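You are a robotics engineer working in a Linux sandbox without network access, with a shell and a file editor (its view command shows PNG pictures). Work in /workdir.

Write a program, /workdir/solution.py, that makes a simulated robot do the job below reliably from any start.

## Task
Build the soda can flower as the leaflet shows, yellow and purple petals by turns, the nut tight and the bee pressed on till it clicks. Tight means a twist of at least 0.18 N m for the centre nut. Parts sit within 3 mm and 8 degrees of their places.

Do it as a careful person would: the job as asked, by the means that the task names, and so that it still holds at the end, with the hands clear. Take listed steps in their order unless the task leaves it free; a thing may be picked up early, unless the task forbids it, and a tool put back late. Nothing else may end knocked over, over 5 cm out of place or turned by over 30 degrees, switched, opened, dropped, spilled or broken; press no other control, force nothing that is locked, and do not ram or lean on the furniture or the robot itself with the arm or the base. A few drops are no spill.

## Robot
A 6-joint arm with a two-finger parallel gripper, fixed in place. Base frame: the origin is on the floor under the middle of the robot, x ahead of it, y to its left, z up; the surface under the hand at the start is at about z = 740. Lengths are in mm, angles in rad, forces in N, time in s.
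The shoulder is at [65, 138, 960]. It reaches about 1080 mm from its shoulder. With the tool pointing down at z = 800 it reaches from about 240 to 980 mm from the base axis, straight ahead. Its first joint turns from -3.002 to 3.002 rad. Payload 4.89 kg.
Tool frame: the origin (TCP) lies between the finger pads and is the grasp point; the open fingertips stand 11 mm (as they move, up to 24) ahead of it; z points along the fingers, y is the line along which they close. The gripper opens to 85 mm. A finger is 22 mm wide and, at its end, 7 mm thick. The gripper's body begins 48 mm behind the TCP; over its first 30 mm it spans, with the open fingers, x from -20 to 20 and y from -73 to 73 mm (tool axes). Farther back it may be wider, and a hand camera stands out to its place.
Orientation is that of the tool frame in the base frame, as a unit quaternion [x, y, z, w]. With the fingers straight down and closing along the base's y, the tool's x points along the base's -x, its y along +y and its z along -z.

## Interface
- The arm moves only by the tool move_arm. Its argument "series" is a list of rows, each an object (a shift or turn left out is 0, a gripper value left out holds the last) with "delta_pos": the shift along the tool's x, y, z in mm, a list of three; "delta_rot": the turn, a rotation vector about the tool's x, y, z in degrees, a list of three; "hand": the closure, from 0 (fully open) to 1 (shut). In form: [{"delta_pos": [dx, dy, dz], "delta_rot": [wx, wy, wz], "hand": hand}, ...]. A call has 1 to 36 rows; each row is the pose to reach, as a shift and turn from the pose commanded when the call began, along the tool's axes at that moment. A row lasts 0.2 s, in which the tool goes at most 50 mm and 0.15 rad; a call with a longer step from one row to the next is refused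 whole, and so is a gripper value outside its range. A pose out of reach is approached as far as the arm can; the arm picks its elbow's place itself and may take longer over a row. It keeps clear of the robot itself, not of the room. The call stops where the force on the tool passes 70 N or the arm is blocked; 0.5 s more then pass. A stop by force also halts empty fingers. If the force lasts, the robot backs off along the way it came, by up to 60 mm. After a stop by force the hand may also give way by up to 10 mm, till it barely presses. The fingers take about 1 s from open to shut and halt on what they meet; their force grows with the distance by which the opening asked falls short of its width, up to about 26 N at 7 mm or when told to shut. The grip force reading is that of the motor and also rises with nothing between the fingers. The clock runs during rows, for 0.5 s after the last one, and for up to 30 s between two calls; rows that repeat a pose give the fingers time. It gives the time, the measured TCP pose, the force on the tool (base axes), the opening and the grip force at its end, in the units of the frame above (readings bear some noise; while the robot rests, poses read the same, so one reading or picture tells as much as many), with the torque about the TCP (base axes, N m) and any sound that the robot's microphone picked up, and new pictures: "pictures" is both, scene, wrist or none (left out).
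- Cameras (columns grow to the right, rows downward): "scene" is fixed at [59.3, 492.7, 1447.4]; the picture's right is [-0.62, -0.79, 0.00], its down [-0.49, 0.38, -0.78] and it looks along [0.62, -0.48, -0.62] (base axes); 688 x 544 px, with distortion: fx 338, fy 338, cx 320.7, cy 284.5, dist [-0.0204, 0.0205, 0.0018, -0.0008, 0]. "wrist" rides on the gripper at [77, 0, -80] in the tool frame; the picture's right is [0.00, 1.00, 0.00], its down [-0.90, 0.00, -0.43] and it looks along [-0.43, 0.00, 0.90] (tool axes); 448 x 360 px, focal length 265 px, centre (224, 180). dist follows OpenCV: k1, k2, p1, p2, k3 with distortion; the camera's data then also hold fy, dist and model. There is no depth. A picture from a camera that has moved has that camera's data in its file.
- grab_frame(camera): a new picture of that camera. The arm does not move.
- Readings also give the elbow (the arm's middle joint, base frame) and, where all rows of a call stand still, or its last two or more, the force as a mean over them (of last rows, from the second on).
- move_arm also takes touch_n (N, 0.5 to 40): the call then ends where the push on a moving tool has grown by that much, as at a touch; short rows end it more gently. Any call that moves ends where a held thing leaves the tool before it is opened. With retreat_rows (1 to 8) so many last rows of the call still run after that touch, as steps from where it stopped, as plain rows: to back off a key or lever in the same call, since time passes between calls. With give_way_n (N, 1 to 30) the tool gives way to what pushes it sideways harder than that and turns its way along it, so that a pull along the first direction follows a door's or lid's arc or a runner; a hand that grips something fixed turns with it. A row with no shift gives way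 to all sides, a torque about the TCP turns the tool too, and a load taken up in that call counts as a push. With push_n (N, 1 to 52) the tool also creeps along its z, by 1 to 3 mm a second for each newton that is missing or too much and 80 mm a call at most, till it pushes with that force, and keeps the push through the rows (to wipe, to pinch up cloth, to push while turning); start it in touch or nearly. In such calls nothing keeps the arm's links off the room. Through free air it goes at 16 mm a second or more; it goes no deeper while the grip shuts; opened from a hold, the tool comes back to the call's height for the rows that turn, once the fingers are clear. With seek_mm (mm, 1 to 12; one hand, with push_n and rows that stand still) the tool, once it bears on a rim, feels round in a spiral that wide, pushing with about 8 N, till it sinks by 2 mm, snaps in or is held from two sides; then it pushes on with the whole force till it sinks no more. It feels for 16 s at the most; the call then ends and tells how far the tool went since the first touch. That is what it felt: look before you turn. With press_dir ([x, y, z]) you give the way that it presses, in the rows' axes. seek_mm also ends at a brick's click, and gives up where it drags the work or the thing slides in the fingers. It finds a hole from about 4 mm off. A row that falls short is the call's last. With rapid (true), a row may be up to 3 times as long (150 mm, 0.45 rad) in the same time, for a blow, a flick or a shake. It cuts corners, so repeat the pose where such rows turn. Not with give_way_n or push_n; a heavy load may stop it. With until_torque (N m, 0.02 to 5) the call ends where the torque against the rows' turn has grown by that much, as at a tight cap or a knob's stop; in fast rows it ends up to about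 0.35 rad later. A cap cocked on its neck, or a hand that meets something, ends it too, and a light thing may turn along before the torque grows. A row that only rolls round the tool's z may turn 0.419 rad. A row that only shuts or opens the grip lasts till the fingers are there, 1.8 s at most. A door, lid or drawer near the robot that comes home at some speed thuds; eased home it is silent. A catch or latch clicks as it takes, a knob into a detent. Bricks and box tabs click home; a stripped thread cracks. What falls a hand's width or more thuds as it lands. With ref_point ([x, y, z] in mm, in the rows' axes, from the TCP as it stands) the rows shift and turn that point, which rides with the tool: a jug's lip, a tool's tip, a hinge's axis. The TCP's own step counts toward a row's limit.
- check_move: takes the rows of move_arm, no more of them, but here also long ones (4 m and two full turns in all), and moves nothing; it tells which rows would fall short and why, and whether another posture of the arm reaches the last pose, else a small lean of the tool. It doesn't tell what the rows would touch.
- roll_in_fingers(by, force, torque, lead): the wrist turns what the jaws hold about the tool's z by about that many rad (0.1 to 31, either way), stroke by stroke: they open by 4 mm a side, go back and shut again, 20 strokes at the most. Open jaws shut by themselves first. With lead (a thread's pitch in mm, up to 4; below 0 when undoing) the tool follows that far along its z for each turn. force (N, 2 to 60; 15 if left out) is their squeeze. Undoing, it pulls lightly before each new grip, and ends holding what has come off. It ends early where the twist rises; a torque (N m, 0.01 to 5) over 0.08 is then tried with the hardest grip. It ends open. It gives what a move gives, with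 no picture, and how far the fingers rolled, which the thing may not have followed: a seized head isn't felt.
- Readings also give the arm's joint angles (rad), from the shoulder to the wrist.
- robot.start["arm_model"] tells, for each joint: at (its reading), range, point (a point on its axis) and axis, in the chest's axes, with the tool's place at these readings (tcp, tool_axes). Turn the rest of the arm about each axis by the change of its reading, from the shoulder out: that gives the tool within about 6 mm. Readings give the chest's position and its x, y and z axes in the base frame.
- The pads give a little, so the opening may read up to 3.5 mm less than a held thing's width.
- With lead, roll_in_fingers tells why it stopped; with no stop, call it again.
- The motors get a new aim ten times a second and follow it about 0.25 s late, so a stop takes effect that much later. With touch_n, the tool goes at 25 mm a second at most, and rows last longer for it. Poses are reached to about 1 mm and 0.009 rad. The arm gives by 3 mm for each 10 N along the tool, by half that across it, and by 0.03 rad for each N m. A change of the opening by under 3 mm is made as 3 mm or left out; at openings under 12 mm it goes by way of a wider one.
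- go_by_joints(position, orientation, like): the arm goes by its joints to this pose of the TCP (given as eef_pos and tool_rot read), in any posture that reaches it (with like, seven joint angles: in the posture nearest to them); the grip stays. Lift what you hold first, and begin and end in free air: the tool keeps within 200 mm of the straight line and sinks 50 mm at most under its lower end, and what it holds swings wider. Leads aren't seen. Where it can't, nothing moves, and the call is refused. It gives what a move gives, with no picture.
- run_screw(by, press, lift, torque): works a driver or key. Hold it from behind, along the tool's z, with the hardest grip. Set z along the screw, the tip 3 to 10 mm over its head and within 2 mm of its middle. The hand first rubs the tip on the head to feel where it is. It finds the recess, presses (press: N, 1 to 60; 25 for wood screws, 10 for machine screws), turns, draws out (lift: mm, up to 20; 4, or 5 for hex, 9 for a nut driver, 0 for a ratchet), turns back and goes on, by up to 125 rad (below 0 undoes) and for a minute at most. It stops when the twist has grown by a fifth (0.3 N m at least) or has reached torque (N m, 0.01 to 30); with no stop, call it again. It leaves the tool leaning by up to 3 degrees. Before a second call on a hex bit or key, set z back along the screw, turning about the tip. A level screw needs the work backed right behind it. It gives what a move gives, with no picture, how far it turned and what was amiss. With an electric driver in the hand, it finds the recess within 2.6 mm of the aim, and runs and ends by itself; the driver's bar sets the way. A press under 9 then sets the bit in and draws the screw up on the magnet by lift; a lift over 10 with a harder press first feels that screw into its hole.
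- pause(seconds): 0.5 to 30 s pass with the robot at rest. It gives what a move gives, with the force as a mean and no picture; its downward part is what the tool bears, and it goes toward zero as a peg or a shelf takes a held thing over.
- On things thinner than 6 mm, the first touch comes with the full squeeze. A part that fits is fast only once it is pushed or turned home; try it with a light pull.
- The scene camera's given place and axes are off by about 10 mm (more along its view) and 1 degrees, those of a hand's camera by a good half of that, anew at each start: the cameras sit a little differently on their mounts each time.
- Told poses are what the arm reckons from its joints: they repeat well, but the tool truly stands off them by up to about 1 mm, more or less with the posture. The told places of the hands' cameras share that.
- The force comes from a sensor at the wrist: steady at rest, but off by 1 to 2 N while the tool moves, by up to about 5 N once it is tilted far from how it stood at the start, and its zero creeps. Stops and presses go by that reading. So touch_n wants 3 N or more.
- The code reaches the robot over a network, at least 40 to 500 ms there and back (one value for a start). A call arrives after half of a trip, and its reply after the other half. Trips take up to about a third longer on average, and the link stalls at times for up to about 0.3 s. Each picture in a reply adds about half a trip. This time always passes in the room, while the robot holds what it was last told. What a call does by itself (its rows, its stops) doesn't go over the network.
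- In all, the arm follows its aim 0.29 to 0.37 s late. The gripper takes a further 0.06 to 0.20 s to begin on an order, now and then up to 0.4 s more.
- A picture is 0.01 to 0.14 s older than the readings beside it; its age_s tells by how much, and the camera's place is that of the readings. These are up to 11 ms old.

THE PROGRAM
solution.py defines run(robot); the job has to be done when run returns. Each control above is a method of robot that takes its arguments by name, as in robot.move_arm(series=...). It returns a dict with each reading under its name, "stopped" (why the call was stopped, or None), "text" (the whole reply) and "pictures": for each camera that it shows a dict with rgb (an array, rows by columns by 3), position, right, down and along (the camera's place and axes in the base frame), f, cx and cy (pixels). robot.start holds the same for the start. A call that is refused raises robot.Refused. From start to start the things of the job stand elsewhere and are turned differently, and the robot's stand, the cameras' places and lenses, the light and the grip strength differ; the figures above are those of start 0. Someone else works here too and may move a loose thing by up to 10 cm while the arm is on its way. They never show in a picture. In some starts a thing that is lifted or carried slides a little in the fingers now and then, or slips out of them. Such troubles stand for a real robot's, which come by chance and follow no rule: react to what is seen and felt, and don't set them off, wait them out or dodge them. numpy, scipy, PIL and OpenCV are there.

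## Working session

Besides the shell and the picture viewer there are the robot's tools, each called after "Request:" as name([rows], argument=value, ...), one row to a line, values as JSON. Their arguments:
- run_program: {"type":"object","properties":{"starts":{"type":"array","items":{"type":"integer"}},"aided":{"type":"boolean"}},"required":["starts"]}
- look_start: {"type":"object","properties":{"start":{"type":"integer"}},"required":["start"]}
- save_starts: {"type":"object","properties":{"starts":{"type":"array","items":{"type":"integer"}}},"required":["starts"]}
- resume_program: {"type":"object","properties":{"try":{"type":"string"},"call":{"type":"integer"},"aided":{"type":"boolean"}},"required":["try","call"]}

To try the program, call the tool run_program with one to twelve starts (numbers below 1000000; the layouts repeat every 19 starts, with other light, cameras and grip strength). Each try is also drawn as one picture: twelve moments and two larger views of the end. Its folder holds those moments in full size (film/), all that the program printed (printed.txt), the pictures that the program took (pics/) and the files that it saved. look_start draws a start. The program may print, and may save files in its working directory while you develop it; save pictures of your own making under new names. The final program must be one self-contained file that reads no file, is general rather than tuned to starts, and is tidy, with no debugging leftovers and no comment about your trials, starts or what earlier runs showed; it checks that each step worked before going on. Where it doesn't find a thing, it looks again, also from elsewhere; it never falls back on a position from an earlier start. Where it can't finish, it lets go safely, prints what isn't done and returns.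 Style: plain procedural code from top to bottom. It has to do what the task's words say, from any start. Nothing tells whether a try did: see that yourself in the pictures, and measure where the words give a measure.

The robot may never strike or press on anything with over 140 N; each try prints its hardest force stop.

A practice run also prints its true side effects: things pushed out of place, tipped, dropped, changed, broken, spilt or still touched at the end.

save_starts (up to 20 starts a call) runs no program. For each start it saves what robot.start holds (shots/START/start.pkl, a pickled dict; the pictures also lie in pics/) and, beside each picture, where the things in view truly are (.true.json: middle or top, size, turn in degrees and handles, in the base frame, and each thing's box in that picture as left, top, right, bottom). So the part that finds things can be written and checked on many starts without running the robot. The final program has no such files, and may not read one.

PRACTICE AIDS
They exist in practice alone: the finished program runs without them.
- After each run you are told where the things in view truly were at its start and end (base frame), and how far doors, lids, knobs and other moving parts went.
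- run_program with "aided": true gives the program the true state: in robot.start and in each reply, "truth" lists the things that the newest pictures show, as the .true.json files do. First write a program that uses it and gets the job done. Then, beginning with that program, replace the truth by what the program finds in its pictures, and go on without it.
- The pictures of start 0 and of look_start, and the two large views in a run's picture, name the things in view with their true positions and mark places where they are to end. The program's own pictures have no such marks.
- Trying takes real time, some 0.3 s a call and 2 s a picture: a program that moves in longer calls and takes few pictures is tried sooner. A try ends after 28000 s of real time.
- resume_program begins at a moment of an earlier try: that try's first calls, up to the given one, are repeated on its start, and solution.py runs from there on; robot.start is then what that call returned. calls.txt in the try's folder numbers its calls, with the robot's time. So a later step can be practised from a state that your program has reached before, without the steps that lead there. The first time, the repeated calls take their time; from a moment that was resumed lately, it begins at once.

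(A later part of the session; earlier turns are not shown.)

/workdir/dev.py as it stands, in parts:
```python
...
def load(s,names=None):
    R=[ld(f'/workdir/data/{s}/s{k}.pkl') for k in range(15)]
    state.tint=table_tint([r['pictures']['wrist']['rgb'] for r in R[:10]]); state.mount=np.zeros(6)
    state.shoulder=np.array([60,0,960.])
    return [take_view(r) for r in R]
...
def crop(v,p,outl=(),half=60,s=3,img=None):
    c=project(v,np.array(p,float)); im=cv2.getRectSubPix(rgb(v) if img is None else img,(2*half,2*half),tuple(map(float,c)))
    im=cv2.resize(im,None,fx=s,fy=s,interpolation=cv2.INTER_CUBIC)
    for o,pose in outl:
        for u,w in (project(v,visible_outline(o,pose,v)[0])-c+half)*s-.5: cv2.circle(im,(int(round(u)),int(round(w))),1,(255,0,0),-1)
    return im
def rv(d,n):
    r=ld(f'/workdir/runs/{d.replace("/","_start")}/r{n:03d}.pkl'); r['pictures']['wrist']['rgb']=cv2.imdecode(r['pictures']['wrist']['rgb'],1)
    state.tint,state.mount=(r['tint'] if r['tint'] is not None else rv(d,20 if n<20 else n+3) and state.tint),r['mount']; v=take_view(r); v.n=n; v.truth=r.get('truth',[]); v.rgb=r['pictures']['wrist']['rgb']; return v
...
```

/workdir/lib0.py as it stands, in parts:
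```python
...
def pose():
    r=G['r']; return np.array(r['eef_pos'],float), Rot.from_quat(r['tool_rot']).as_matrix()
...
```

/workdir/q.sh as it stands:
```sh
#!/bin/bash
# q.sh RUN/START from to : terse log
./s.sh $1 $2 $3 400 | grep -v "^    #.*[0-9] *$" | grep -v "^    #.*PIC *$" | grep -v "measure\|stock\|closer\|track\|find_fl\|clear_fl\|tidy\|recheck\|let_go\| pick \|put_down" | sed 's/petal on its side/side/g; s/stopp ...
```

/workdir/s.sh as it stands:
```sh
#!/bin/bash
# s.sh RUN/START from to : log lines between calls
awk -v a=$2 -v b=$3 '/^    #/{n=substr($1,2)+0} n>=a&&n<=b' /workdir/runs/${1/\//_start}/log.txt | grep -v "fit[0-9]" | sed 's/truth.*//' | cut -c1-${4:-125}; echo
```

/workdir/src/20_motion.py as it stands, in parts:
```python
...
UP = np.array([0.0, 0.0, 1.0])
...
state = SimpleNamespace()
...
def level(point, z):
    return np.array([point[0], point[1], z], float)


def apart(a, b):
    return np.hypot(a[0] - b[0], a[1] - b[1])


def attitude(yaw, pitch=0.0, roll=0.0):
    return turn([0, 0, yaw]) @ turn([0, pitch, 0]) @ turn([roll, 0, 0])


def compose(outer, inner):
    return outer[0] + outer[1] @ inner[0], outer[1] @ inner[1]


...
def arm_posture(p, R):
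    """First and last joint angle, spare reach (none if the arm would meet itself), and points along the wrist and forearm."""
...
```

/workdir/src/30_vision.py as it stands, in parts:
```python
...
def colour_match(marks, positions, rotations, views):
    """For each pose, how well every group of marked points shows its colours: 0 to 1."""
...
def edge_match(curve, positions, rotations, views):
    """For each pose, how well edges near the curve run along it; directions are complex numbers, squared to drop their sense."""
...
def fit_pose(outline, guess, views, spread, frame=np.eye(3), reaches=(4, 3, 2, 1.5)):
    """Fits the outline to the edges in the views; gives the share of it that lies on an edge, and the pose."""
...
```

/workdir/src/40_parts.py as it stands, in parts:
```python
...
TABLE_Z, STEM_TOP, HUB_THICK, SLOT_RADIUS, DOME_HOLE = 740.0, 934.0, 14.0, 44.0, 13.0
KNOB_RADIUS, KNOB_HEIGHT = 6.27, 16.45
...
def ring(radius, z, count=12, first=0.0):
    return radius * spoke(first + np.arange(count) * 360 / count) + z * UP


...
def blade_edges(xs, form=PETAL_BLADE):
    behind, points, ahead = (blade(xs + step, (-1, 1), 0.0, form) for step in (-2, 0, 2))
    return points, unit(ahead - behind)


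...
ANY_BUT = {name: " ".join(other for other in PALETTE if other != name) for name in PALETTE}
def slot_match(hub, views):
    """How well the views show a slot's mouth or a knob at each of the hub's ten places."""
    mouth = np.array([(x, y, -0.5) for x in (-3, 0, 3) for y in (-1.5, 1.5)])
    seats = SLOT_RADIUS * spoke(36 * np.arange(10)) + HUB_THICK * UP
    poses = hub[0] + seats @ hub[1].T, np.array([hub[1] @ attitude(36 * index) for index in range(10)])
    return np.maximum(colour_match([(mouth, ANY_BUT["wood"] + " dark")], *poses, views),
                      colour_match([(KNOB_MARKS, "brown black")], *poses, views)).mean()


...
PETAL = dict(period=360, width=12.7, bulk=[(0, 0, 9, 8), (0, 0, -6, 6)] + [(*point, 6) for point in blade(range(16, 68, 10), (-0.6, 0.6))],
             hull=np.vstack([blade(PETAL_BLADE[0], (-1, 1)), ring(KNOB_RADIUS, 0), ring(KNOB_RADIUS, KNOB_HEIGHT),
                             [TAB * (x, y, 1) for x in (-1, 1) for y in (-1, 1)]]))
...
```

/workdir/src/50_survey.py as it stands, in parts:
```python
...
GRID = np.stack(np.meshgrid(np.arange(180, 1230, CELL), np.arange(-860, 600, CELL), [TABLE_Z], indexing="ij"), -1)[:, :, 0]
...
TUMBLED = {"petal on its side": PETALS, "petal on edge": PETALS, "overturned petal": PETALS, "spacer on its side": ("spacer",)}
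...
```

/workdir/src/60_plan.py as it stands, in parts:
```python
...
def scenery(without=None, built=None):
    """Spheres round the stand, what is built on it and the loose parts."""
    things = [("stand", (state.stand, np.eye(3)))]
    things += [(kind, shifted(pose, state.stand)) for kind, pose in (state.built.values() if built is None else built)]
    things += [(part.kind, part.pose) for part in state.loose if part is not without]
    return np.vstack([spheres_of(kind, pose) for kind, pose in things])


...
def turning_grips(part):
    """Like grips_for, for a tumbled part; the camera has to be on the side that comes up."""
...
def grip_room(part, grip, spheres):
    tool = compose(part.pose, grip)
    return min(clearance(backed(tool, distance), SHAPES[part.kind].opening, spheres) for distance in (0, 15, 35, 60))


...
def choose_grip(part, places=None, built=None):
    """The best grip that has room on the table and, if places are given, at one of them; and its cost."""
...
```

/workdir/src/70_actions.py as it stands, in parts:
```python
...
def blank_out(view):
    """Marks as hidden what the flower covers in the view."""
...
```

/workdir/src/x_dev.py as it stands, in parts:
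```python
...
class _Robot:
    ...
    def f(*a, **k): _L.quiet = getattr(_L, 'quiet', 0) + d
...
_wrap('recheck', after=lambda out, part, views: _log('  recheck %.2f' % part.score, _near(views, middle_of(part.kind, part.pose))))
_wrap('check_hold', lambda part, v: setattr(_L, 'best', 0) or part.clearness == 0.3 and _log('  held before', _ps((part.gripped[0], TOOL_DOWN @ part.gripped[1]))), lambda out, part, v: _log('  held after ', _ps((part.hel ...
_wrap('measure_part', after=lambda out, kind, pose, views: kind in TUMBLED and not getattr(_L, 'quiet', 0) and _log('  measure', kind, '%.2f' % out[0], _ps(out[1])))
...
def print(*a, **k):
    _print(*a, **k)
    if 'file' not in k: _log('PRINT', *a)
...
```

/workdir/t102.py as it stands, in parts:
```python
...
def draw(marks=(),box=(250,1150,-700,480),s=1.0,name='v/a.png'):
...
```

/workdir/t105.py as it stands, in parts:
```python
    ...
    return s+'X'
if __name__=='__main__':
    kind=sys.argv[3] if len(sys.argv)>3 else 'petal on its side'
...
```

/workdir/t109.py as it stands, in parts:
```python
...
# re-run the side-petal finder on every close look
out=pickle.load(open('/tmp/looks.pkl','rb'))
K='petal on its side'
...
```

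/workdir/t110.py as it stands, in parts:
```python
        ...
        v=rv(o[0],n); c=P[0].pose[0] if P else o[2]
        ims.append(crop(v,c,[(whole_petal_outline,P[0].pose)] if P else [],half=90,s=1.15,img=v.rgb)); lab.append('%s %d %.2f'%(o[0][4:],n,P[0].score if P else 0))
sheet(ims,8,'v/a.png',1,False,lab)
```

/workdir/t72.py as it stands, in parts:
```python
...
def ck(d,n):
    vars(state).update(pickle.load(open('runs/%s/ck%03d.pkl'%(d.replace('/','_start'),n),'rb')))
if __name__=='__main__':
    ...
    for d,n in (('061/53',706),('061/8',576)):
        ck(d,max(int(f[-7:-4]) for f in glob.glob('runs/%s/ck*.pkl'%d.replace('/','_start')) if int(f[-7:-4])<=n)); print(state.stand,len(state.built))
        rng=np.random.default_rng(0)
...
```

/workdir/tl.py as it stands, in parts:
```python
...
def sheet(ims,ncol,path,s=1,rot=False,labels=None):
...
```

```bash
cd /workdir && cat >> dev.py <<'E'
def surveys(d):
    """for each complete look round of a run: (picture numbers up to its last stock line, that line)"""
    out=[]; pics=None
    for l in open(f'/workdir/runs/{d.replace("/","_start")}/log.txt'):
        if l.startswith(' look_afresh'): pics=[]; out.append([pics,''])
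        elif l.startswith(('STEP','SHIFT')): pics=None
        elif pics is not None and l.startswith('    #') and 'PIC' in l: pics.append(int(l.split()[0][1:]))
        elif pics is not None and l.startswith('  closer'): out[-1][1]=l
    return out
def load_ck(p):
    for k,v in pickle.load(open('/workdir/runs/'+p,'rb')).items(): setattr(state,k,v)
E
cat > t111.py <<'E'
from dev import *
def knob_seeds(views):
    spots=np.vstack([GRID[state.table.top]+z*UP for z in (7,15,23,31)])
    probes=2.5*np.vstack([np.eye(3),-np.eye(3)])[:, :]
    score=colour_match([(ring(2,0,3),"brown black")],spots,np.eye(3)[None],views)
    keep=score>0.3
    spots=spots[keep]
    score=score[keep]*colour_match([(ring(16,0,8),ANY_BUT["brown"].replace("black",""))],spots,np.eye(3)[None],views)**2
    out=[]
    while len(out)<14 and score.max()>0.15:
        out.append((spots[score.argmax()],score.max())); score=score*(np.hypot(*(spots-out[-1][0])[:,:2].T)>18)
    return out
for d,ck in (('068/77',802),('068/79',947),('068/76',None),('068/86',None)):
    S=surveys(d); pics,line=S[-1]
    cks=sorted(int(f.split('ck')[1][:-4]) for f in glob.glob('runs/%s/ck*.pkl'%d.replace('/','_start')))
    ck=[c for c in cks if c>=pics[-1]]; ck=ck[0] if ck else cks[-1]
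    load_ck('%s/ck%03d.pkl'%(d.replace('/','_start'),ck))
    V=[blank_out(rv(d,n)) for n in pics]
    V=[v for v in V if v.eye[2]>1000]
    print(d,len(pics),len(V),'stand',state.stand.round(),line[:150])
    t=time.time()
    for p,s in knob_seeds(V):
        k=[q.kind for q in state.loose if apart(q.pose[0],p)<16]
        print('   ',p.round(),'%.2f'%s,k)
    print(time.time()-t)
E
python3 t111.py
```

```text
068/77 73 41 stand [756.  24. 740.]   closer petal on its side(882.1 46.7 745.6)(-117.1 -14.4 91.8)0.91 missing ['yellow', 'petal on its side', 'petal on edge', 'overturned petal']

    [ 546. -302.  755.] 1.00 ['yellow']
    [876.  52. 747.] 0.95 ['petal on its side']
    [ 888. -746.  763.] 0.89 []
    [900. 100. 771.] 0.84 []
    [474.  16. 747.] 0.77 ['nut']
    [780. 340. 771.] 0.77 ['purple']
    [780. 304. 763.] 0.74 ['purple']
    [912.  70. 771.] 0.69 []
    [ 942. -794.  755.] 0.67 []
    [ 924. -806.  771.] 0.67 []
    [1008. -836.  755.] 0.63 []
    [ 846. -740.  771.] 0.60 []
    [840. 340. 771.] 0.58 []
    [906. 190. 771.] 0.58 []
0.7942578792572021
068/79 67 39 stand [694. -49. 740.]   closer petal on its side(389.3 -38.7 746.0)(60.1 -13.4 -90.1)0.78 missing ['yellow', 'purple', 'petal on its side', 'petal on edge', 'overturned pet
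    [ 840. -848.  763.] 1.00 []
    [ 390. -272.  747.] 0.96 ['nut']
    [ 384. -380.  755.] 0.88 ['purple']
    [732. 286. 771.] 0.88 ['purple']
    [ 444. -578.  763.] 0.82 ['yellow']
    [384. -38. 747.] 0.79 ['petal on its side']
    [846.   4. 763.] 0.69 []
    [834. 118. 763.] 0.68 []
    [ 840. -728.  763.] 0.67 []
    [750. -62. 771.] 0.65 []
    [ 858. -122.  771.] 0.64 []
    [846. -20. 771.] 0.63 []
    [ 852. -104.  771.] 0.63 []
    [642. -26. 755.] 0.63 []
0.6130349636077881
068/76 19 18 stand [643.  -9. 740.]   closer petal on its side(765.1 60.6 746.5)(-88.9 -13.1 -91.1)0.62 missing []

    [ 798. -860.  747.] 1.00 []
    [ 378. -434.  755.] 1.00 ['yellow']
    [ 384. -602.  755.] 1.00 ['purple']
    [ 786. -842.  771.] 1.00 []
    [774.  58. 747.] 1.00 ['petal on its side']
    [ 738. -812.  771.] 0.84 []
    [ 810. -764.  755.] 0.82 []
    [804. -50. 763.] 0.81 []
    [ 390. -146.  763.] 0.77 ['nut']
    [642.  52. 755.] 0.74 []
    [840. 274. 755.] 0.74 ['purple']
    [ 750. -830.  747.] 0.70 []
    [ 804. -746.  763.] 0.70 []
    [618.  28. 771.] 0.69 []
0.2568936347961426
068/86 71 42 stand [ 855. -118.  740.]   closer petal on its side(458.4 -208.3 746.3)(-16.4 -13.4 -90.9)0.68 petal on its side(572.9 -495.5 746.6)(-16.6 -14.8 91.3)0.72 petal on its side(48
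    [486.  34. 747.] 0.97 ['petal on its side']
    [456. -62. 755.] 0.97 ['purple']
    [ 570. -506.  747.] 0.92 ['petal on its side']
    [960. -20. 755.] 0.90 []
    [ 462. -200.  747.] 0.82 ['petal on its side']
    [ 660. -116.  747.] 0.72 ['nut']
    [ 948. -776.  755.] 0.69 []
    [ 930. -764.  771.] 0.67 []
    [966. -86. 763.] 0.66 []
    [ 966. -188.  771.] 0.66 []
    [ 966. -110.  763.] 0.62 []
    [ 798. -104.  755.] 0.61 []
    [ 666. -620.  771.] 0.60 []
    [966. -44. 755.] 0.59 []
0.6982333660125732
```

```bash
cd /workdir && sed -i 's/spots=np.vstack(\[GRID\[state.table.top\]+z\*UP for z in (7,15,23,31)\])/ok=morph(state.table.bare,cv2.MORPH_CLOSE,45)\&~morph(state.table.big,cv2.MORPH_ERODE,6)\&(np.linalg.norm(GRID-state.stand,axis=2)>66); spots=np.vstack([GRID[ok]+z*UP for z in (7,15,23,31)])/' t111.py && python3 t111.py | cut -c1-120; grep -h "truly\|petal" runs/068_start77/*.txt 2>/dev/null | grep -v "^ " | head -5; ls runs/068_start77 | grep -v "pkl" 
```

```text
068/77 73 41 stand [756.  24. 740.]   closer petal on its side(882.1 46.7 745.6)(-117.1 -14.4 91.8)0.91 missing ['yellow

    [ 546. -302.  755.] 1.00 ['yellow']
    [876.  52. 747.] 0.95 ['petal on its side']
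    [474.  16. 747.] 0.77 ['nut']
    [780. 340. 771.] 0.77 ['purple']
    [780. 304. 763.] 0.74 ['purple']
    [840. 340. 771.] 0.58 []
    [774. 262. 771.] 0.56 ['purple']
    [834. 256. 771.] 0.52 []
    [774. 214. 771.] 0.51 ['purple']
    [ 696. -338.  755.] 0.46 ['dome']
    [372. 448. 771.] 0.46 []
    [ 618. -470.  771.] 0.43 []
    [792. 196. 763.] 0.43 []
    [810. 442. 771.] 0.42 []
0.4891676902770996
068/79 67 39 stand [694. -49. 740.]   closer petal on its side(389.3 -38.7 746.0)(60.1 -13.4 -90.1)0.78 missing ['yellow
    [ 390. -272.  747.] 0.96 ['nut']
    [ 384. -380.  755.] 0.88 ['purple']
    [732. 286. 771.] 0.88 ['purple']
    [ 444. -578.  763.] 0.82 ['yellow']
    [384. -38. 747.] 0.79 ['petal on its side']
    [822. -20. 747.] 0.59 []
    [762. -56. 771.] 0.53 []
    [828. 112. 771.] 0.50 []
    [ 690. -116.  771.] 0.47 []
    [756. -26. 763.] 0.44 []
    [792. 280. 771.] 0.43 []
    [270. -62. 763.] 0.42 []
    [588. 112. 747.] 0.42 []
    [750. 280. 755.] 0.41 ['purple']
0.4597618579864502
068/76 19 18 stand [643.  -9. 740.]   closer petal on its side(765.1 60.6 746.5)(-88.9 -13.1 -91.1)0.62 missing []

    [ 378. -434.  755.] 1.00 ['yellow']
    [ 384. -602.  755.] 1.00 ['purple']
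    [774.  58. 747.] 1.00 ['petal on its side']
    [ 390. -146.  763.] 0.77 ['nut']
    [840. 274. 755.] 0.74 ['purple']
    [ 378. -584.  771.] 0.68 ['purple']
    [ 534. -662.  755.] 0.61 []
    [630.  58. 771.] 0.57 []
    [708. -26. 763.] 0.54 []
    [654.  58. 771.] 0.53 []
    [ 528. -632.  747.] 0.52 []
    [ 504. -632.  747.] 0.51 []
    [ 588. -590.  747.] 0.51 []
    [480. 262. 747.] 0.48 []
0.1888132095336914
068/86 71 42 stand [ 855. -118.  740.]   closer petal on its side(458.4 -208.3 746.3)(-16.4 -13.4 -90.9)0.68 petal on it
    [486.  34. 747.] 0.97 ['petal on its side']
    [456. -62. 755.] 0.97 ['purple']
    [ 570. -506.  747.] 0.92 ['petal on its side']
    [ 462. -200.  747.] 0.82 ['petal on its side']
    [ 660. -116.  747.] 0.72 ['nut']
    [ 666. -620.  771.] 0.60 []
    [ 660. -674.  755.] 0.58 []
    [924. -68. 747.] 0.58 []
    [ 672. -716.  763.] 0.56 []
    [ 690. -686.  771.] 0.55 []
    [918. -14. 763.] 0.50 []
    [ 348. -614.  763.] 0.48 []
    [516. -68. 747.] 0.46 []
    [ 648. -704.  747.] 0.46 []
0.5228457450866699
SHIFT petal on its side (874.1 -230.2 745.9)(-77.2 -13.9 91.0) #458
SHIFT petal on its side (886.9 5.1 746.0)(21.4 -13.6 -90.5) #473
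SHIFT petal on its side (886.3 4.3 745.7)(25.7 -13.5 -90.1) #552
SHIFT petal on its side (873.8 58.6 745.8)(-128.7 -12.3 91.5) #561
SHIFT petal on its side (885.8 19.1 746.2)(33.4 -13.7 -91.0) #646
calls.txt
film
film.png
log.txt
pics
printed.txt
solution.py
```

```bash
cd /workdir && cat > t112.py <<'E'
from dev import *
TURNS=np.array([attitude(yaw, pitch, roll) for yaw in range(0, 360, 6) for pitch in range(-62, 50, 8) for roll in range(-170, 180, 20)])
TABM=np.array([(x, y, z) for x in (-2.5, 2.5) for y in (-1,1) for z in (-9, -5)])
def petal_by_knob(spots, views, most=4):
    browns = colour_match([(4.5 * np.vstack([np.eye(3), -np.eye(3)]), "brown black")], spots, np.eye(3)[None], views)
    good=browns>0.45
    spots,browns=spots[good],browns[good]
    if len(spots): browns=browns*colour_match([(ring(16,0,8),ANY_BUT["brown"].replace("black",""))],spots,np.eye(3)[None],views)**.5
    fits = []; k=0
    while k<most and len(spots) and browns.max() > 0.4:
        k+=1
        distances = np.linalg.norm(spots - spots[browns.argmax()], axis=1)
        c=spots[(distances < 8) & (browns > browns.max() - 0.1)].mean(0)
        feet = c - KNOB_HEIGHT / 2 * TURNS[:, :, 2]
        low=(TURNS[:,2]@PETAL['hull'].T).min(1)+feet[:,2]
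        likely = np.argsort(-edge_match(blade_edges(np.arange(16, 66, 5.0)), feet, TURNS, views)+9*(low<TABLE_Z-5))[:33]
        F=[fit_pose(whole_petal_outline, (feet[index], TURNS[index]), views, [2, 2, 2, 5, 5, 5]) for index in likely]
        fits.append(max(F,key=lambda f:f[0])+(browns.max(),))
        browns = browns * (distances > 8)
    return sorted(fits,key=lambda f:-f[0])
if __name__=='__main__':
    out=pickle.load(open('/tmp/looks.pkl','rb'))
    want=[('062/57',879),('062/57',1070),('062/74',712),('068/77',747),('068/79',579),('068/79',803),('068/79',825),('068/79',917),('068/86',832)]
    L=[[o for o in out if o[0]==w[0] and o[1][0]==w[1]][0] for w in want]
    L+=[o for o in out if o[0]=='068/77' and apart(o[2],(800,210))<40][-1:]
    F=[o for o in out if o[3]=='False']; rng=np.random.default_rng(1)
    L+=[F[i] for i in rng.choice(len(F),14,False)]
    ims=[];lab=[]
    for o in L:
        V=[rv(o[0],n) for n in o[1]]; t=time.time()
        spots=level(o[2],TABLE_Z)+np.array([(x,y,z) for x in range(-60,61,2) for y in range(-60,61,2) for z in range(6,44,2)])
        f=petal_by_knob(spots,V)
        print(o[0],o[1],o[2],[('%.2f %.2f'%(a,c),b[0].round()) for a,b,c in f[:2]],'%.1fs'%(time.time()-t))
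        for v in V:
            ims.append(crop(v,f[0][1][0] if f else o[2],[(whole_petal_outline,f[0][1])] if f else [],half=90,s=1.15,img=v.rgb)); lab.append('%s %d %.2f'%(o[0][4:],v.n,f[0][0] if f else 0))
    sheet(ims,8,'v/a.png',1,False,lab)
E
python3 t112.py
```

```text
062/57 [879, 880] [551.  176.  744.9] [('0.84 0.84', array([515., 186., 757.])), ('0.76 1.00', array([529., 225., 747.]))] 2.0s
062/57 [1070, 1071] [756.8 204.2 750. ] [('0.92 1.00', array([779., 189., 747.])), ('0.91 0.97', array([779., 189., 747.]))] 2.0s
062/74 [712, 713] [845.6  16.8 750. ] [('0.41 0.60', array([899., -41., 780.])), ('0.36 0.60', array([798.,  78., 762.]))] 1.9s
068/77 [747, 748] [864.  -56.2 750. ] [('0.37 0.83', array([809., -25., 762.])), ('0.37 0.83', array([811., -16., 754.]))] 2.0s
068/79 [579, 581] [788.6 -74.  744.9] [('0.77 1.00', array([820., -87., 747.])), ('0.76 0.97', array([816., -48., 757.]))] 2.0s
068/79 [803, 805] [824.1  -9.2 750. ] [('0.78 1.00', array([813., -15., 758.])), ('0.75 0.97', array([813., -15., 756.]))] 2.0s
068/79 [825, 826] [800.3  14.6 750. ] [('0.53 0.92', array([833.,  18., 754.])), ('0.51 0.97', array([833.,  21., 744.]))] 2.0s
068/79 [917, 918] [784.1 -16.3 744.3] [('0.67 0.89', array([822., -18., 756.])), ('0.42 0.90', array([772.,  -6., 757.]))] 2.0s
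068/86 [832, 833] [916.7 -68.9 746.9] [('0.51 1.00', array([959., -21., 747.])), ('0.49 1.00', array([922., -68., 752.]))] 2.0s
068/77 [719, 720] [819.  214.  763.2] [('0.84 1.00', array([775., 258., 759.])), ('0.80 1.00', array([775., 258., 759.]))] 1.9s
062/74 [501, 502] [881.8 231.4 746.4] [('0.47 0.84', array([826., 233., 758.])), ('0.45 0.81', array([825., 234., 755.]))] 1.9s
062/57 [1107, 1109] [304.8 354.6 746.8] [('0.31 0.83', array([354., 400., 755.])), ('0.27 0.90', array([353., 405., 770.]))] 1.9s
062/59 [578, 580] [ 337.3 -555.1  742.2] [('0.27 0.83', array([ 327., -516.,  748.])), ('0.27 0.80', array([ 309., -538.,  762.]))] 1.9s
068/79 [887, 888] [824.6 -26.9 746.9] [('0.54 0.94', array([834.,  -1., 760.])), ('0.53 0.89', array([834.,   1., 772.]))] 2.1s
068/77 [695, 697] [790.9 192.7 746.3] [('0.67 0.97', array([775., 258., 760.])), ('0.48 0.94', array([792., 236., 772.]))] 2.2s
062/68 [921, 922] [ 553.1 -816.3  745.5] [('0.67 0.87', array([ 595., -757.,  748.])), ('0.56 0.90', array([ 592., -865.,  747.]))] 2.2s
062/59 [618, 619] [ 469.3 -207.6  745.4] [('0.99 1.00', array([ 414., -183.,  753.])), ('0.96 1.00', array([ 415., -182.,  752.]))] 1.9s
068/79 [973, 974] [ 586.9 -646.8  745.7] [('0.43 0.90', array([ 551., -633.,  780.])), ('0.42 0.94', array([ 564., -684.,  767.]))] 2.0s
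062/64 [652, 653] [ 560.6 -727.6  746.4] [('0.34 0.80', array([ 554., -763.,  767.])), ('0.33 0.80', array([ 556., -771.,  764.]))] 2.1s
062/74 [414, 415] [329.4  -6.7 746.9] [('0.27 0.76', array([352., -19., 756.])), ('0.25 0.76', array([358., -12., 767.]))] 2.2s
068/79 [745, 746] [ 571.6 -636.5  746.5] [('0.48 0.83', array([ 565., -624.,  783.])), ('0.43 0.81', array([ 544., -681.,  754.]))] 2.2s
068/86 [242, 243] [461.3  51.5 750. ] [('0.74 1.00', array([485.,  36., 747.])), ('0.74 1.00', array([485.,  36., 747.]))] 2.2s
062/57 [1396, 1398] [ 516.4 -599.8  743.9] [('0.50 0.94', array([ 540., -658.,  752.])), ('0.49 0.94', array([ 531., -661.,  761.]))] 2.1s
068/79 [1093, 1094] [ 584.1 -641.   747.1] [('0.44 0.94', array([ 570., -675.,  767.])), ('0.43 0.87', array([ 551., -636.,  752.]))] 2.2s
```

View /workdir/v/a.png

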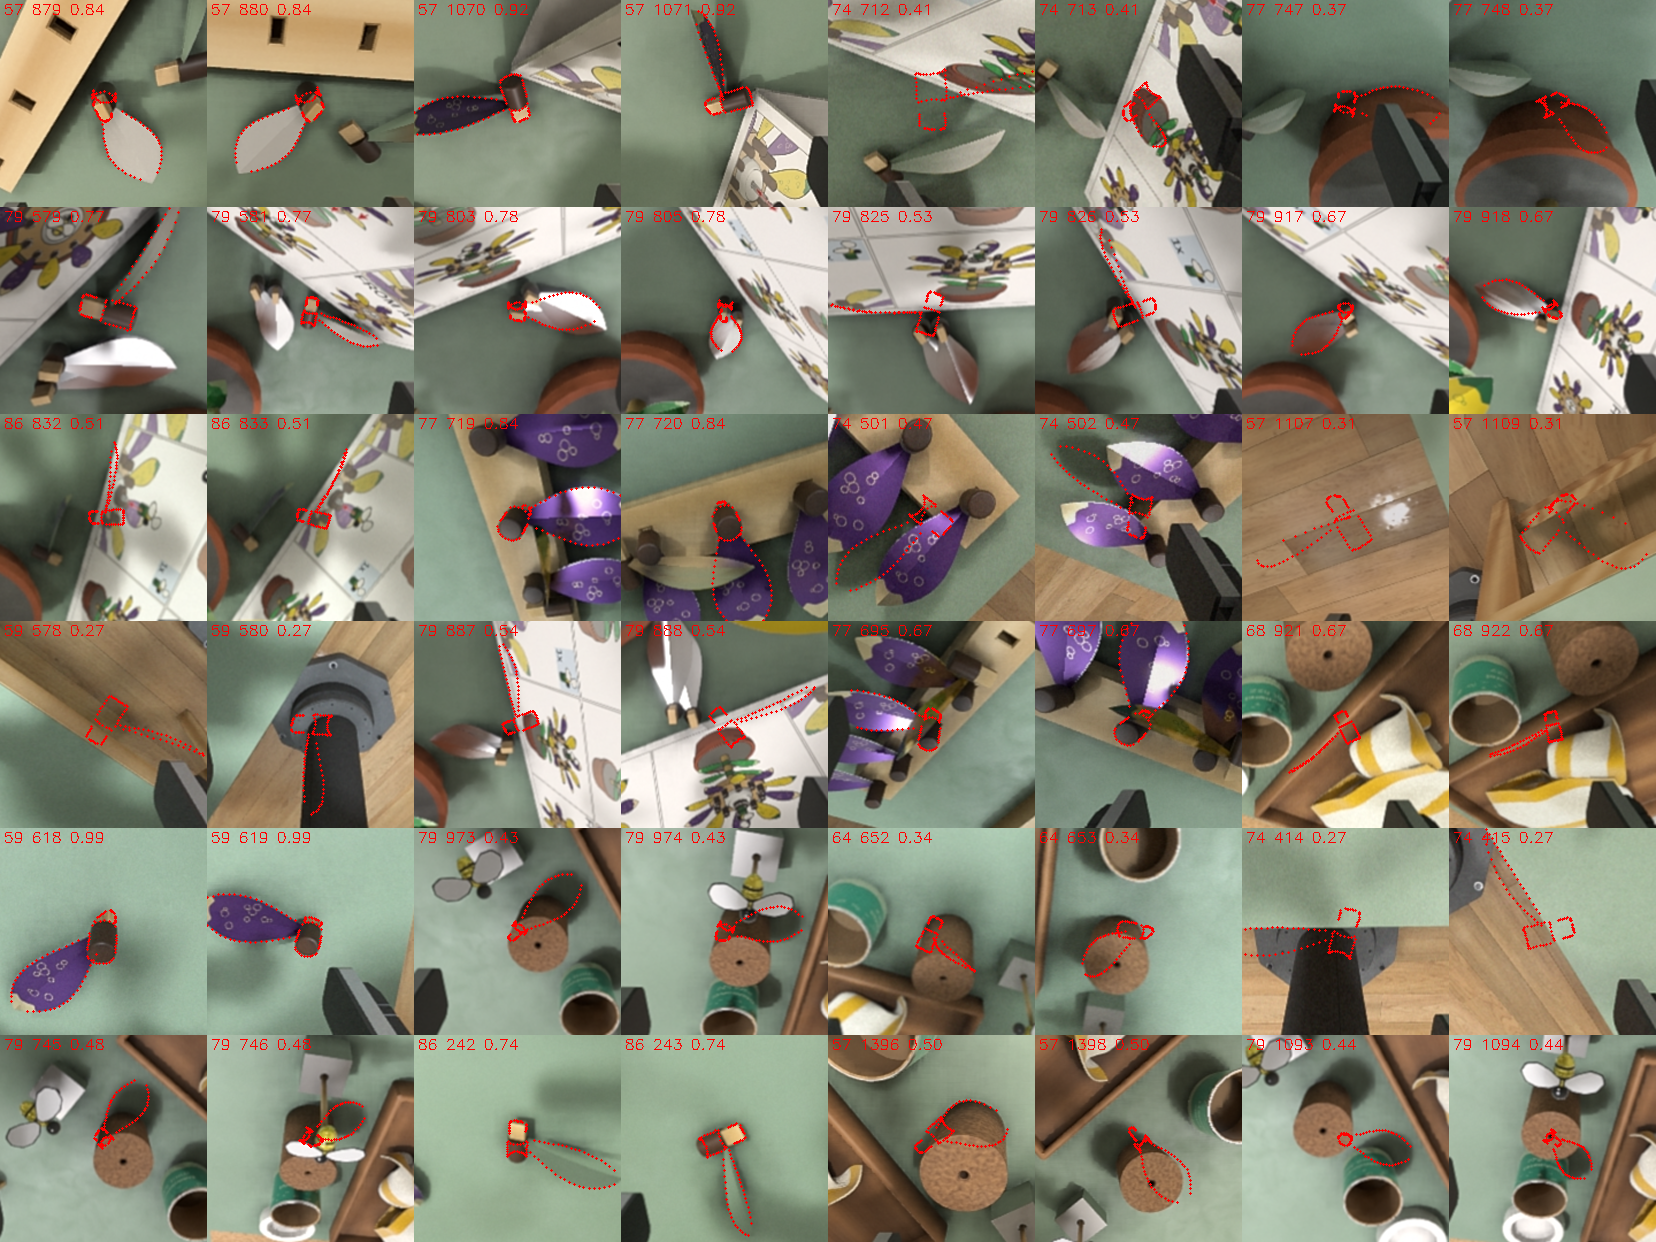

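```bash
cd /workdir && ./q.sh 068/79 1076 1130 | head -50; sed -n 1866,1884p runs/068_start79/log.txt | cut -c1-170; ls runs/068_start79/ck* | sed 's/.*ck//' | sort -n | tail -4
```

```text
  look_at (386.7 -37.9 746.4) side(389.3 -38.7 746.0)(60.1 -13.4 -90.1)0.78
  look_at (783.2 -20.5 746.9) False
  look_at (582.9 -775.8 746.8) False
  look_at (550.5 -641.1 746.2) False
  look_at (816.8 -23.1 746.0) False
  look_at (584.1 -641.0 747.1) False
  look_at (411.8 -430.4 746.4) False
  slots y..py.y...
  slots y..py.y...
  stray None
SHIFT side (389.3 -38.7 746.0)(60.1 -13.4 -90.1) #1103
 lift_away
  resting (388.9 -38.3 748.0)(60.0 -13.6 -90.0)
  look_at (388.9 -38.3 750.0) side(388.2 -38.9 746.6)(60.7 -13.9 -90.6)0.79
SHIFT side (388.2 -38.9 746.6)(60.7 -13.9 -90.6) #1115
 lift_away
  resting (388.9 -38.3 748.0)(60.0 -13.6 -90.0)
  look_at (388.9 -38.3 750.0) side(388.5 -38.6 746.7)(59.4 -14.0 -90.9)0.81
SHIFT side (388.5 -38.6 746.7)(59.4 -14.0 -90.9) #1127
 lift_away

SHIFT petal on its side (388.2 -38.9 746.6)(60.7 -13.9 -90.6) #1115
 lift_away
    #1116 3119s move  (388.0 21.2 822.7) (64 18 -15) F (-0.3 -0.7 -0.2) g 15.3 PIC 
    #1117 3122s move T (392.6 5.9 785.5) (64 18 -15) F (0.3 -0.5 -0.3) g 15.3  
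    #1118 3123s move  (392.6 5.9 785.5) (64 18 -15) F (0.4 -0.6 -0.2) g 1.4  
    #1119 3125s move  (392.4 5.9 801.6) (64 18 -15) F (-0.7 -0.3 -0.5) g 1.4  
    #1120 3126s move  (392.4 6.0 831.6) (64 18 -15) F (0.2 -0.4 -0.7) g 1.4  
 put_down
  resting (388.9 -38.3 748.0)(60.0 -13.6 -90.0)
    #1121 3128s move  (393.7 6.9 827.1) (64 18 -14) F (0.2 -0.1 0.0) g 1.4  
    #1122 3129s move  (393.8 6.2 800.4) (64 18 -14) F (0.4 -0.4 -0.4) g 1.4  
    #1123 3131s move T (394.0 6.4 787.1) (64 18 -14) F (0.5 -0.3 -0.1) g 1.4  
 let_go
    #1124 3132s move  (394.0 6.4 787.1) (64 18 -14) F (0.1 -0.4 0.1) g 15.0  
    #1125 3134s move  (390.9 21.7 823.8) (64 18 -14) F (-0.4 -0.7 -0.7) g 15.0 PIC 
    #1126 3139s move  (382.2 -32.0 831.7) (-40 -6 -0) F (-0.3 -0.4 -0.2) g 85.3 PIC 
    #1127 3142s move  (380.3 -41.5 831.7) (20 -6 0) F (-0.5 0.4 -0.2) g 85.3 PIC 
  look_at (388.9 -38.3 750.0) petal on its side(388.5 -38.6 746.7)(59.4 -14.0 -90.9)0.81
SHIFT petal on its side (388.5 -38.6 746.7)(59.4 -14.0 -90.9) #1127
1127.pkl
1139.pkl
1151.pkl
1163.pkl
```

```bash
cd /workdir && cat > t113.py <<'E'
from dev import *
from t102 import draw
load_ck('068_start79/ck1127.pkl')
part=[p for p in state.loose if p.kind in TUMBLED][0]; part.kind='petal on its side'
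sp=scenery(part)
for pen,g in turning_grips(part):
    t=compose(part.pose,g); print(pen,np.round(arm_posture(*t)[:3]),round(grip_room(part,g,sp),1))
# where on the table (and at which yaw) is a knob grip possible
for x,y in ((390,-38),(450,-38),(520,-200),(600,-300),(400,-300),(400,200)):
    s=''
    for yaw in range(0,360,20):
        p=SimpleNamespace(kind='petal on its side',pose=(np.array([x,y,746.3]),attitude(yaw,-13.6,-90)))
        g,c=choose_grip(p); s+=' %3d'%min(c,999)
    print(x,y,s)
draw([(part.pose[0],20)],s=.7)
E
python3 t113.py
```

```text
80 [ -30. -180.  -inf] -1000.0
0 [-30.   0. -inf] -1000.0
83 [ -30. -180.  -inf] -1000.0
3 [-30.   0. -inf] -1000.0
86 [ -30. -180.  -inf] -1000.0
6 [-30.   0. -inf] -1000.0
390 -38  999 999 999 999 999 999 999  30   1   2   2   2  80   6  29 999 999 999
450 -38    1   0   0   0   0   0   1   1   1   2   2   2  80  30  28   2   1   1
520 -200    0   0   0   0   0   0   1   1   1   2   2   2   2   2   2   1  20  22
600 -300    0   0   0   0   0   0   1   1   1   2   2   7   2   2   2   1   1   1
400 -300  999 999 999 999 999  28   3   1   2   2   2  80   2   2   6 999 999 999
400 200    1   1   1   0   0   0   0   0   1   1   1   2   2   2  80   2   2   2
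```

View /workdir/v/a.png

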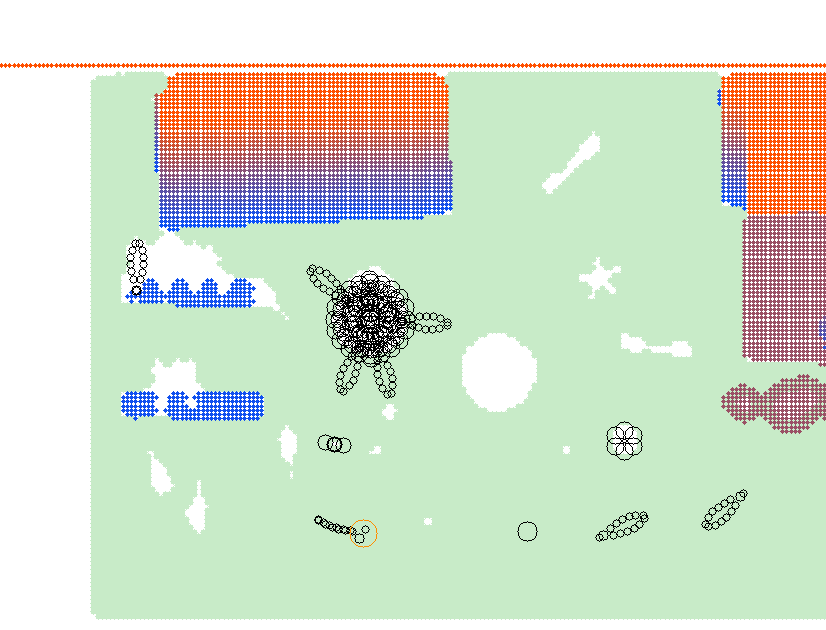

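```bash
cd /workdir && grep -n "  tab \|PRINT\|^STEP\|  track" runs/068_start86/log.txt | awk -F: '$1>0' | cut -c1-110 | sed -n '/STEP 0/,$p' | head -120 | awk 'NR%1==0' | cut -d: -f2- | head -110
```

```text
STEP 0 yellow #163
PRINT Setback: the yellow slipped out of the fingers
  track True (854.8 -118.2 879.1)(36.6 0.0 0.0) 
PRINT Setback: a part is not where it was left
  track True (854.8 -118.1 878.7)(36.6 0.0 0.0) 
PRINT Setback: a part is not where it was left
  track True (854.9 -118.2 879.0)(36.5 0.0 0.0) 
PRINT Setback: a part is not where it was left
  track True (854.7 -117.9 879.0)(36.6 0.0 0.0) 
STEP 0 yellow #409
  track True (855.0 -118.4 879.1)(36.6 0.0 0.0) 
  track True (855.3 -118.5 878.8)(36.3 0.0 0.0) 
  track True (855.3 -118.5 879.0)(36.4 0.0 0.0) 
  tab (0.50 -0.37 1.00) 0.96 (855.1 -118.6 878.9)(36.4 -0.0 -0.0)
  tab (0.02 -0.14 1.10) 0.95 (855.0 -118.5 878.8)(36.4 -0.0 -0.0)
  tab (0.45 -0.17 1.30) 0.97 (855.0 -118.5 878.8)(36.4 -0.0 -0.0)
  tab (0.05 -0.12 1.00) 0.96 (855.0 -118.5 878.8)(36.4 -0.0 -0.0)
  track True (854.8 -118.3 879.2)(36.6 0.0 0.0) 
STEP 2 yellow #447
  track True (854.9 -118.2 879.2)(36.9 0.0 0.0) 
  track True (855.0 -118.1 878.8)(36.7 0.0 0.0) 
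  track True (854.9 -118.0 878.9)(36.7 0.0 0.0) 
  tab (-0.30 -0.79 1.10) 0.88 (855.1 -118.4 879.0)(36.5 -0.0 -0.0)
  tab (0.13 0.23 1.20) 0.89 (855.0 -118.4 879.0)(36.5 -0.0 -0.0)
  tab (0.12 0.02 1.30) 0.88 (855.0 -118.4 879.0)(36.5 -0.0 -0.0)
  track True (854.9 -118.0 878.9)(36.6 0.0 0.0) 
STEP 2 yellow #484
  track True (855.0 -118.1 879.6)(36.3 0.0 0.0) 
  track True (855.1 -118.1 879.6)(36.3 0.0 0.0) 
  track True (855.1 -118.1 879.6)(36.3 0.0 0.0) 
  tab (0.11 0.72 1.00) 0.92 (854.8 -118.3 879.6)(36.5 -0.0 0.0)
  tab (0.65 0.16 1.10) 0.85 (854.9 -118.6 879.6)(36.4 -0.0 0.0)
  tab (0.37 0.12 1.40) 0.85 (855.0 -118.5 879.6)(36.4 -0.0 -0.0)
  tab (0.07 0.02 1.10) 0.87 (855.0 -118.5 879.6)(36.5 -0.0 0.0)
  track True (854.8 -118.1 879.0)(36.5 0.0 0.0) 
STEP 2 yellow #522
  track True (855.4 -118.2 879.3)(36.8 0.0 0.0) 
  track True (855.4 -118.1 878.9)(37.0 0.0 0.0) 
  track True (855.2 -118.1 879.0)(37.1 0.0 0.0) 
  tab (0.19 0.19 1.30) 0.86 (855.3 -117.8 879.1)(36.4 -0.0 -0.0)
  tab (0.59 0.12 1.00) 0.93 (855.3 -117.8 879.1)(36.3 -0.0 0.0)
  tab (0.13 0.30 1.10) 0.89 (855.3 -117.8 879.1)(36.4 -0.0 -0.0)
  tab (0.01 0.32 0.80) 0.89 (855.3 -117.9 879.1)(36.3 -0.0 0.0)
  tab (0.01 0.30 1.20) 0.90 (855.3 -117.8 879.1)(36.4 -0.0 -0.0)
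  tab (-0.30 0.28 1.10) 0.91 (855.3 -117.9 879.1)(36.4 -0.0 -0.0)
  tab (-0.16 0.07 1.30) 0.89 (855.3 -117.9 879.1)(36.3 -0.0 -0.0)
  tab (0.01 0.07 1.20) 0.89 (855.4 -117.9 879.1)(36.4 -0.0 -0.0)
  track True (854.8 -118.2 879.1)(36.6 0.0 0.0) 
STEP 2 yellow #564
  track True (854.9 -118.0 878.9)(36.4 0.0 0.0) 
  track True (854.9 -118.1 879.0)(36.1 0.0 0.0) 
  track True (854.9 -118.0 879.1)(36.0 0.0 0.0) 
  tab (0.65 -0.29 1.10) 0.91 (855.0 -118.3 879.2)(36.4 -0.0 -0.0)
  tab (-0.02 -0.14 1.10) 0.88 (855.0 -118.2 879.1)(36.4 -0.0 -0.0)
  tab (0.38 -0.35 1.10) 0.90 (855.1 -118.3 879.1)(36.4 -0.0 -0.0)
  tab (0.48 -0.12 1.00) 0.89 (855.0 -118.3 879.1)(36.4 -0.0 -0.0)
  tab (0.36 0.08 1.10) 0.89 (855.0 -118.2 879.1)(36.4 -0.0 -0.0)
  track True (855.0 -118.1 878.9)(36.6 0.0 0.0) 
STEP 1 purple #605
  track True (855.1 -117.8 878.9)(36.0 0.0 0.0) 
  track True (855.2 -117.8 878.9)(36.1 0.0 0.0) 
  track True (855.2 -117.9 879.0)(36.1 0.0 0.0) 
  tab (-0.02 0.04 0.50) 0.90 (854.8 -118.1 879.0)(36.3 -0.0 0.0)
  tab (0.01 -0.39 1.50) 0.85 (855.1 -118.0 879.0)(36.3 -0.0 0.0)
  tab (-0.05 -0.28 1.30) 0.86 (855.0 -118.1 879.0)(36.2 -0.0 0.0)
  tab (-0.28 -0.24 1.50) 0.84 (855.1 -118.1 879.0)(36.3 -0.0 0.0)
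  tab (0.29 0.09 1.00) 0.85 (855.1 -118.0 879.0)(36.3 -0.0 0.0)
  track True (855.0 -118.2 878.7)(36.3 0.0 0.0) 
STEP 1 purple #646
  track True (855.1 -118.7 878.7)(35.8 0.0 0.0) 
  track True (855.1 -118.6 878.8)(35.7 0.0 0.0) 
  track True (855.1 -118.7 878.8)(36.2 0.0 0.0) 
  tab (-0.03 -0.08 1.00) 0.79 (854.9 -118.4 878.9)(36.0 -0.0 -0.0)
  tab (0.37 -0.09 1.40) 0.85 (854.9 -118.5 878.8)(36.1 0.0 -0.0)
  tab (0.37 -0.09 1.40) 0.85 (854.9 -118.5 878.9)(36.1 -0.0 -0.0)
  tab (0.18 -0.23 1.20) 0.79 (854.9 -118.5 878.9)(36.1 -0.0 -0.0)
  tab (0.14 0.05 1.10) 0.85 (855.0 -118.4 878.9)(36.0 -0.0 -0.0)
  track True (855.3 -118.3 878.8)(36.1 0.0 0.0) 
STEP 1 purple #685
  track True (855.1 -118.4 879.2)(36.2 0.0 0.0) 
  track True (855.0 -118.3 879.2)(37.1 0.0 0.0) 
  track True (855.1 -118.5 879.2)(36.3 0.0 0.0) 
  tab (0.83 0.28 1.20) 0.89 (855.0 -118.3 879.2)(36.0 -0.0 0.0)
  tab (0.43 0.19 1.00) 0.89 (855.0 -118.3 879.1)(36.0 -0.0 0.0)
  tab (0.03 0.08 1.40) 0.90 (855.0 -118.3 879.2)(36.0 -0.0 0.0)
  track True (855.2 -118.1 878.7)(35.9 0.0 0.0) 
STEP 1 purple #722
  track True (855.4 -118.3 878.5)(36.5 0.0 0.0) 
  track True (855.4 -118.3 878.5)(35.9 0.0 0.0) 
  track True (855.4 -118.3 878.6)(37.0 0.0 0.0) 
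  tab (0.10 0.69 0.90) 0.90 (855.6 -118.2 878.6)(36.0 -0.0 0.0)
  tab (0.59 -1.45 1.00) 0.73 (856.3 -118.6 878.7)(37.2 0.0 0.0)
  tab (-0.21 0.78 1.20) 0.85 (855.5 -118.3 878.6)(36.0 -0.0 0.0)
  tab (0.40 0.70 1.20) 0.82 (855.6 -118.3 878.6)(36.0 -0.0 0.0)
  tab (-0.18 0.56 1.30) 0.90 (855.6 -118.2 878.6)(36.0 -0.0 0.0)
  tab (0.71 -1.74 1.50) 0.76 (856.4 -118.6 878.7)(37.2 0.0 0.0)
  tab (-0.00 0.63 1.50) 0.82 (855.7 -118.2 878.7)(36.0 -0.0 0.0)
  tab (-0.04 0.63 1.20) 0.88 (855.7 -118.2 878.7)(36.0 -0.0 0.0)
  tab (0.96 -1.49 1.10) 0.73 (856.5 -118.4 878.7)(37.3 0.0 0.0)
  tab (0.61 -1.56 1.60) 0.70 (856.4 -118.5 878.7)(37.2 0.0 0.0)
  tab (-0.13 0.67 1.40) 0.90 (855.8 -118.1 878.7)(36.2 -0.0 0.0)
  tab (-0.02 0.62 1.40) 0.90 (855.7 -118.2 878.7)(36.1 -0.0 0.0)
  tab (-0.06 0.27 1.10) 0.85 (855.7 -118.2 878.7)(36.1 -0.0 -0.0)
  track True (854.7 -117.3 878.7)(38.1 0.0 0.0) 
STEP 4 yellow #769
PRINT Setback: no yellow is in sight
  track True (854.8 -117.3 879.2)(38.0 0.0 0.0) 
  track True (854.9 -117.3 879.2)(38.2 0.0 0.0) 
  track True (854.8 -117.3 879.1)(38.2 0.0 0.0) 
PRINT Setback: a part is not where it was left
```

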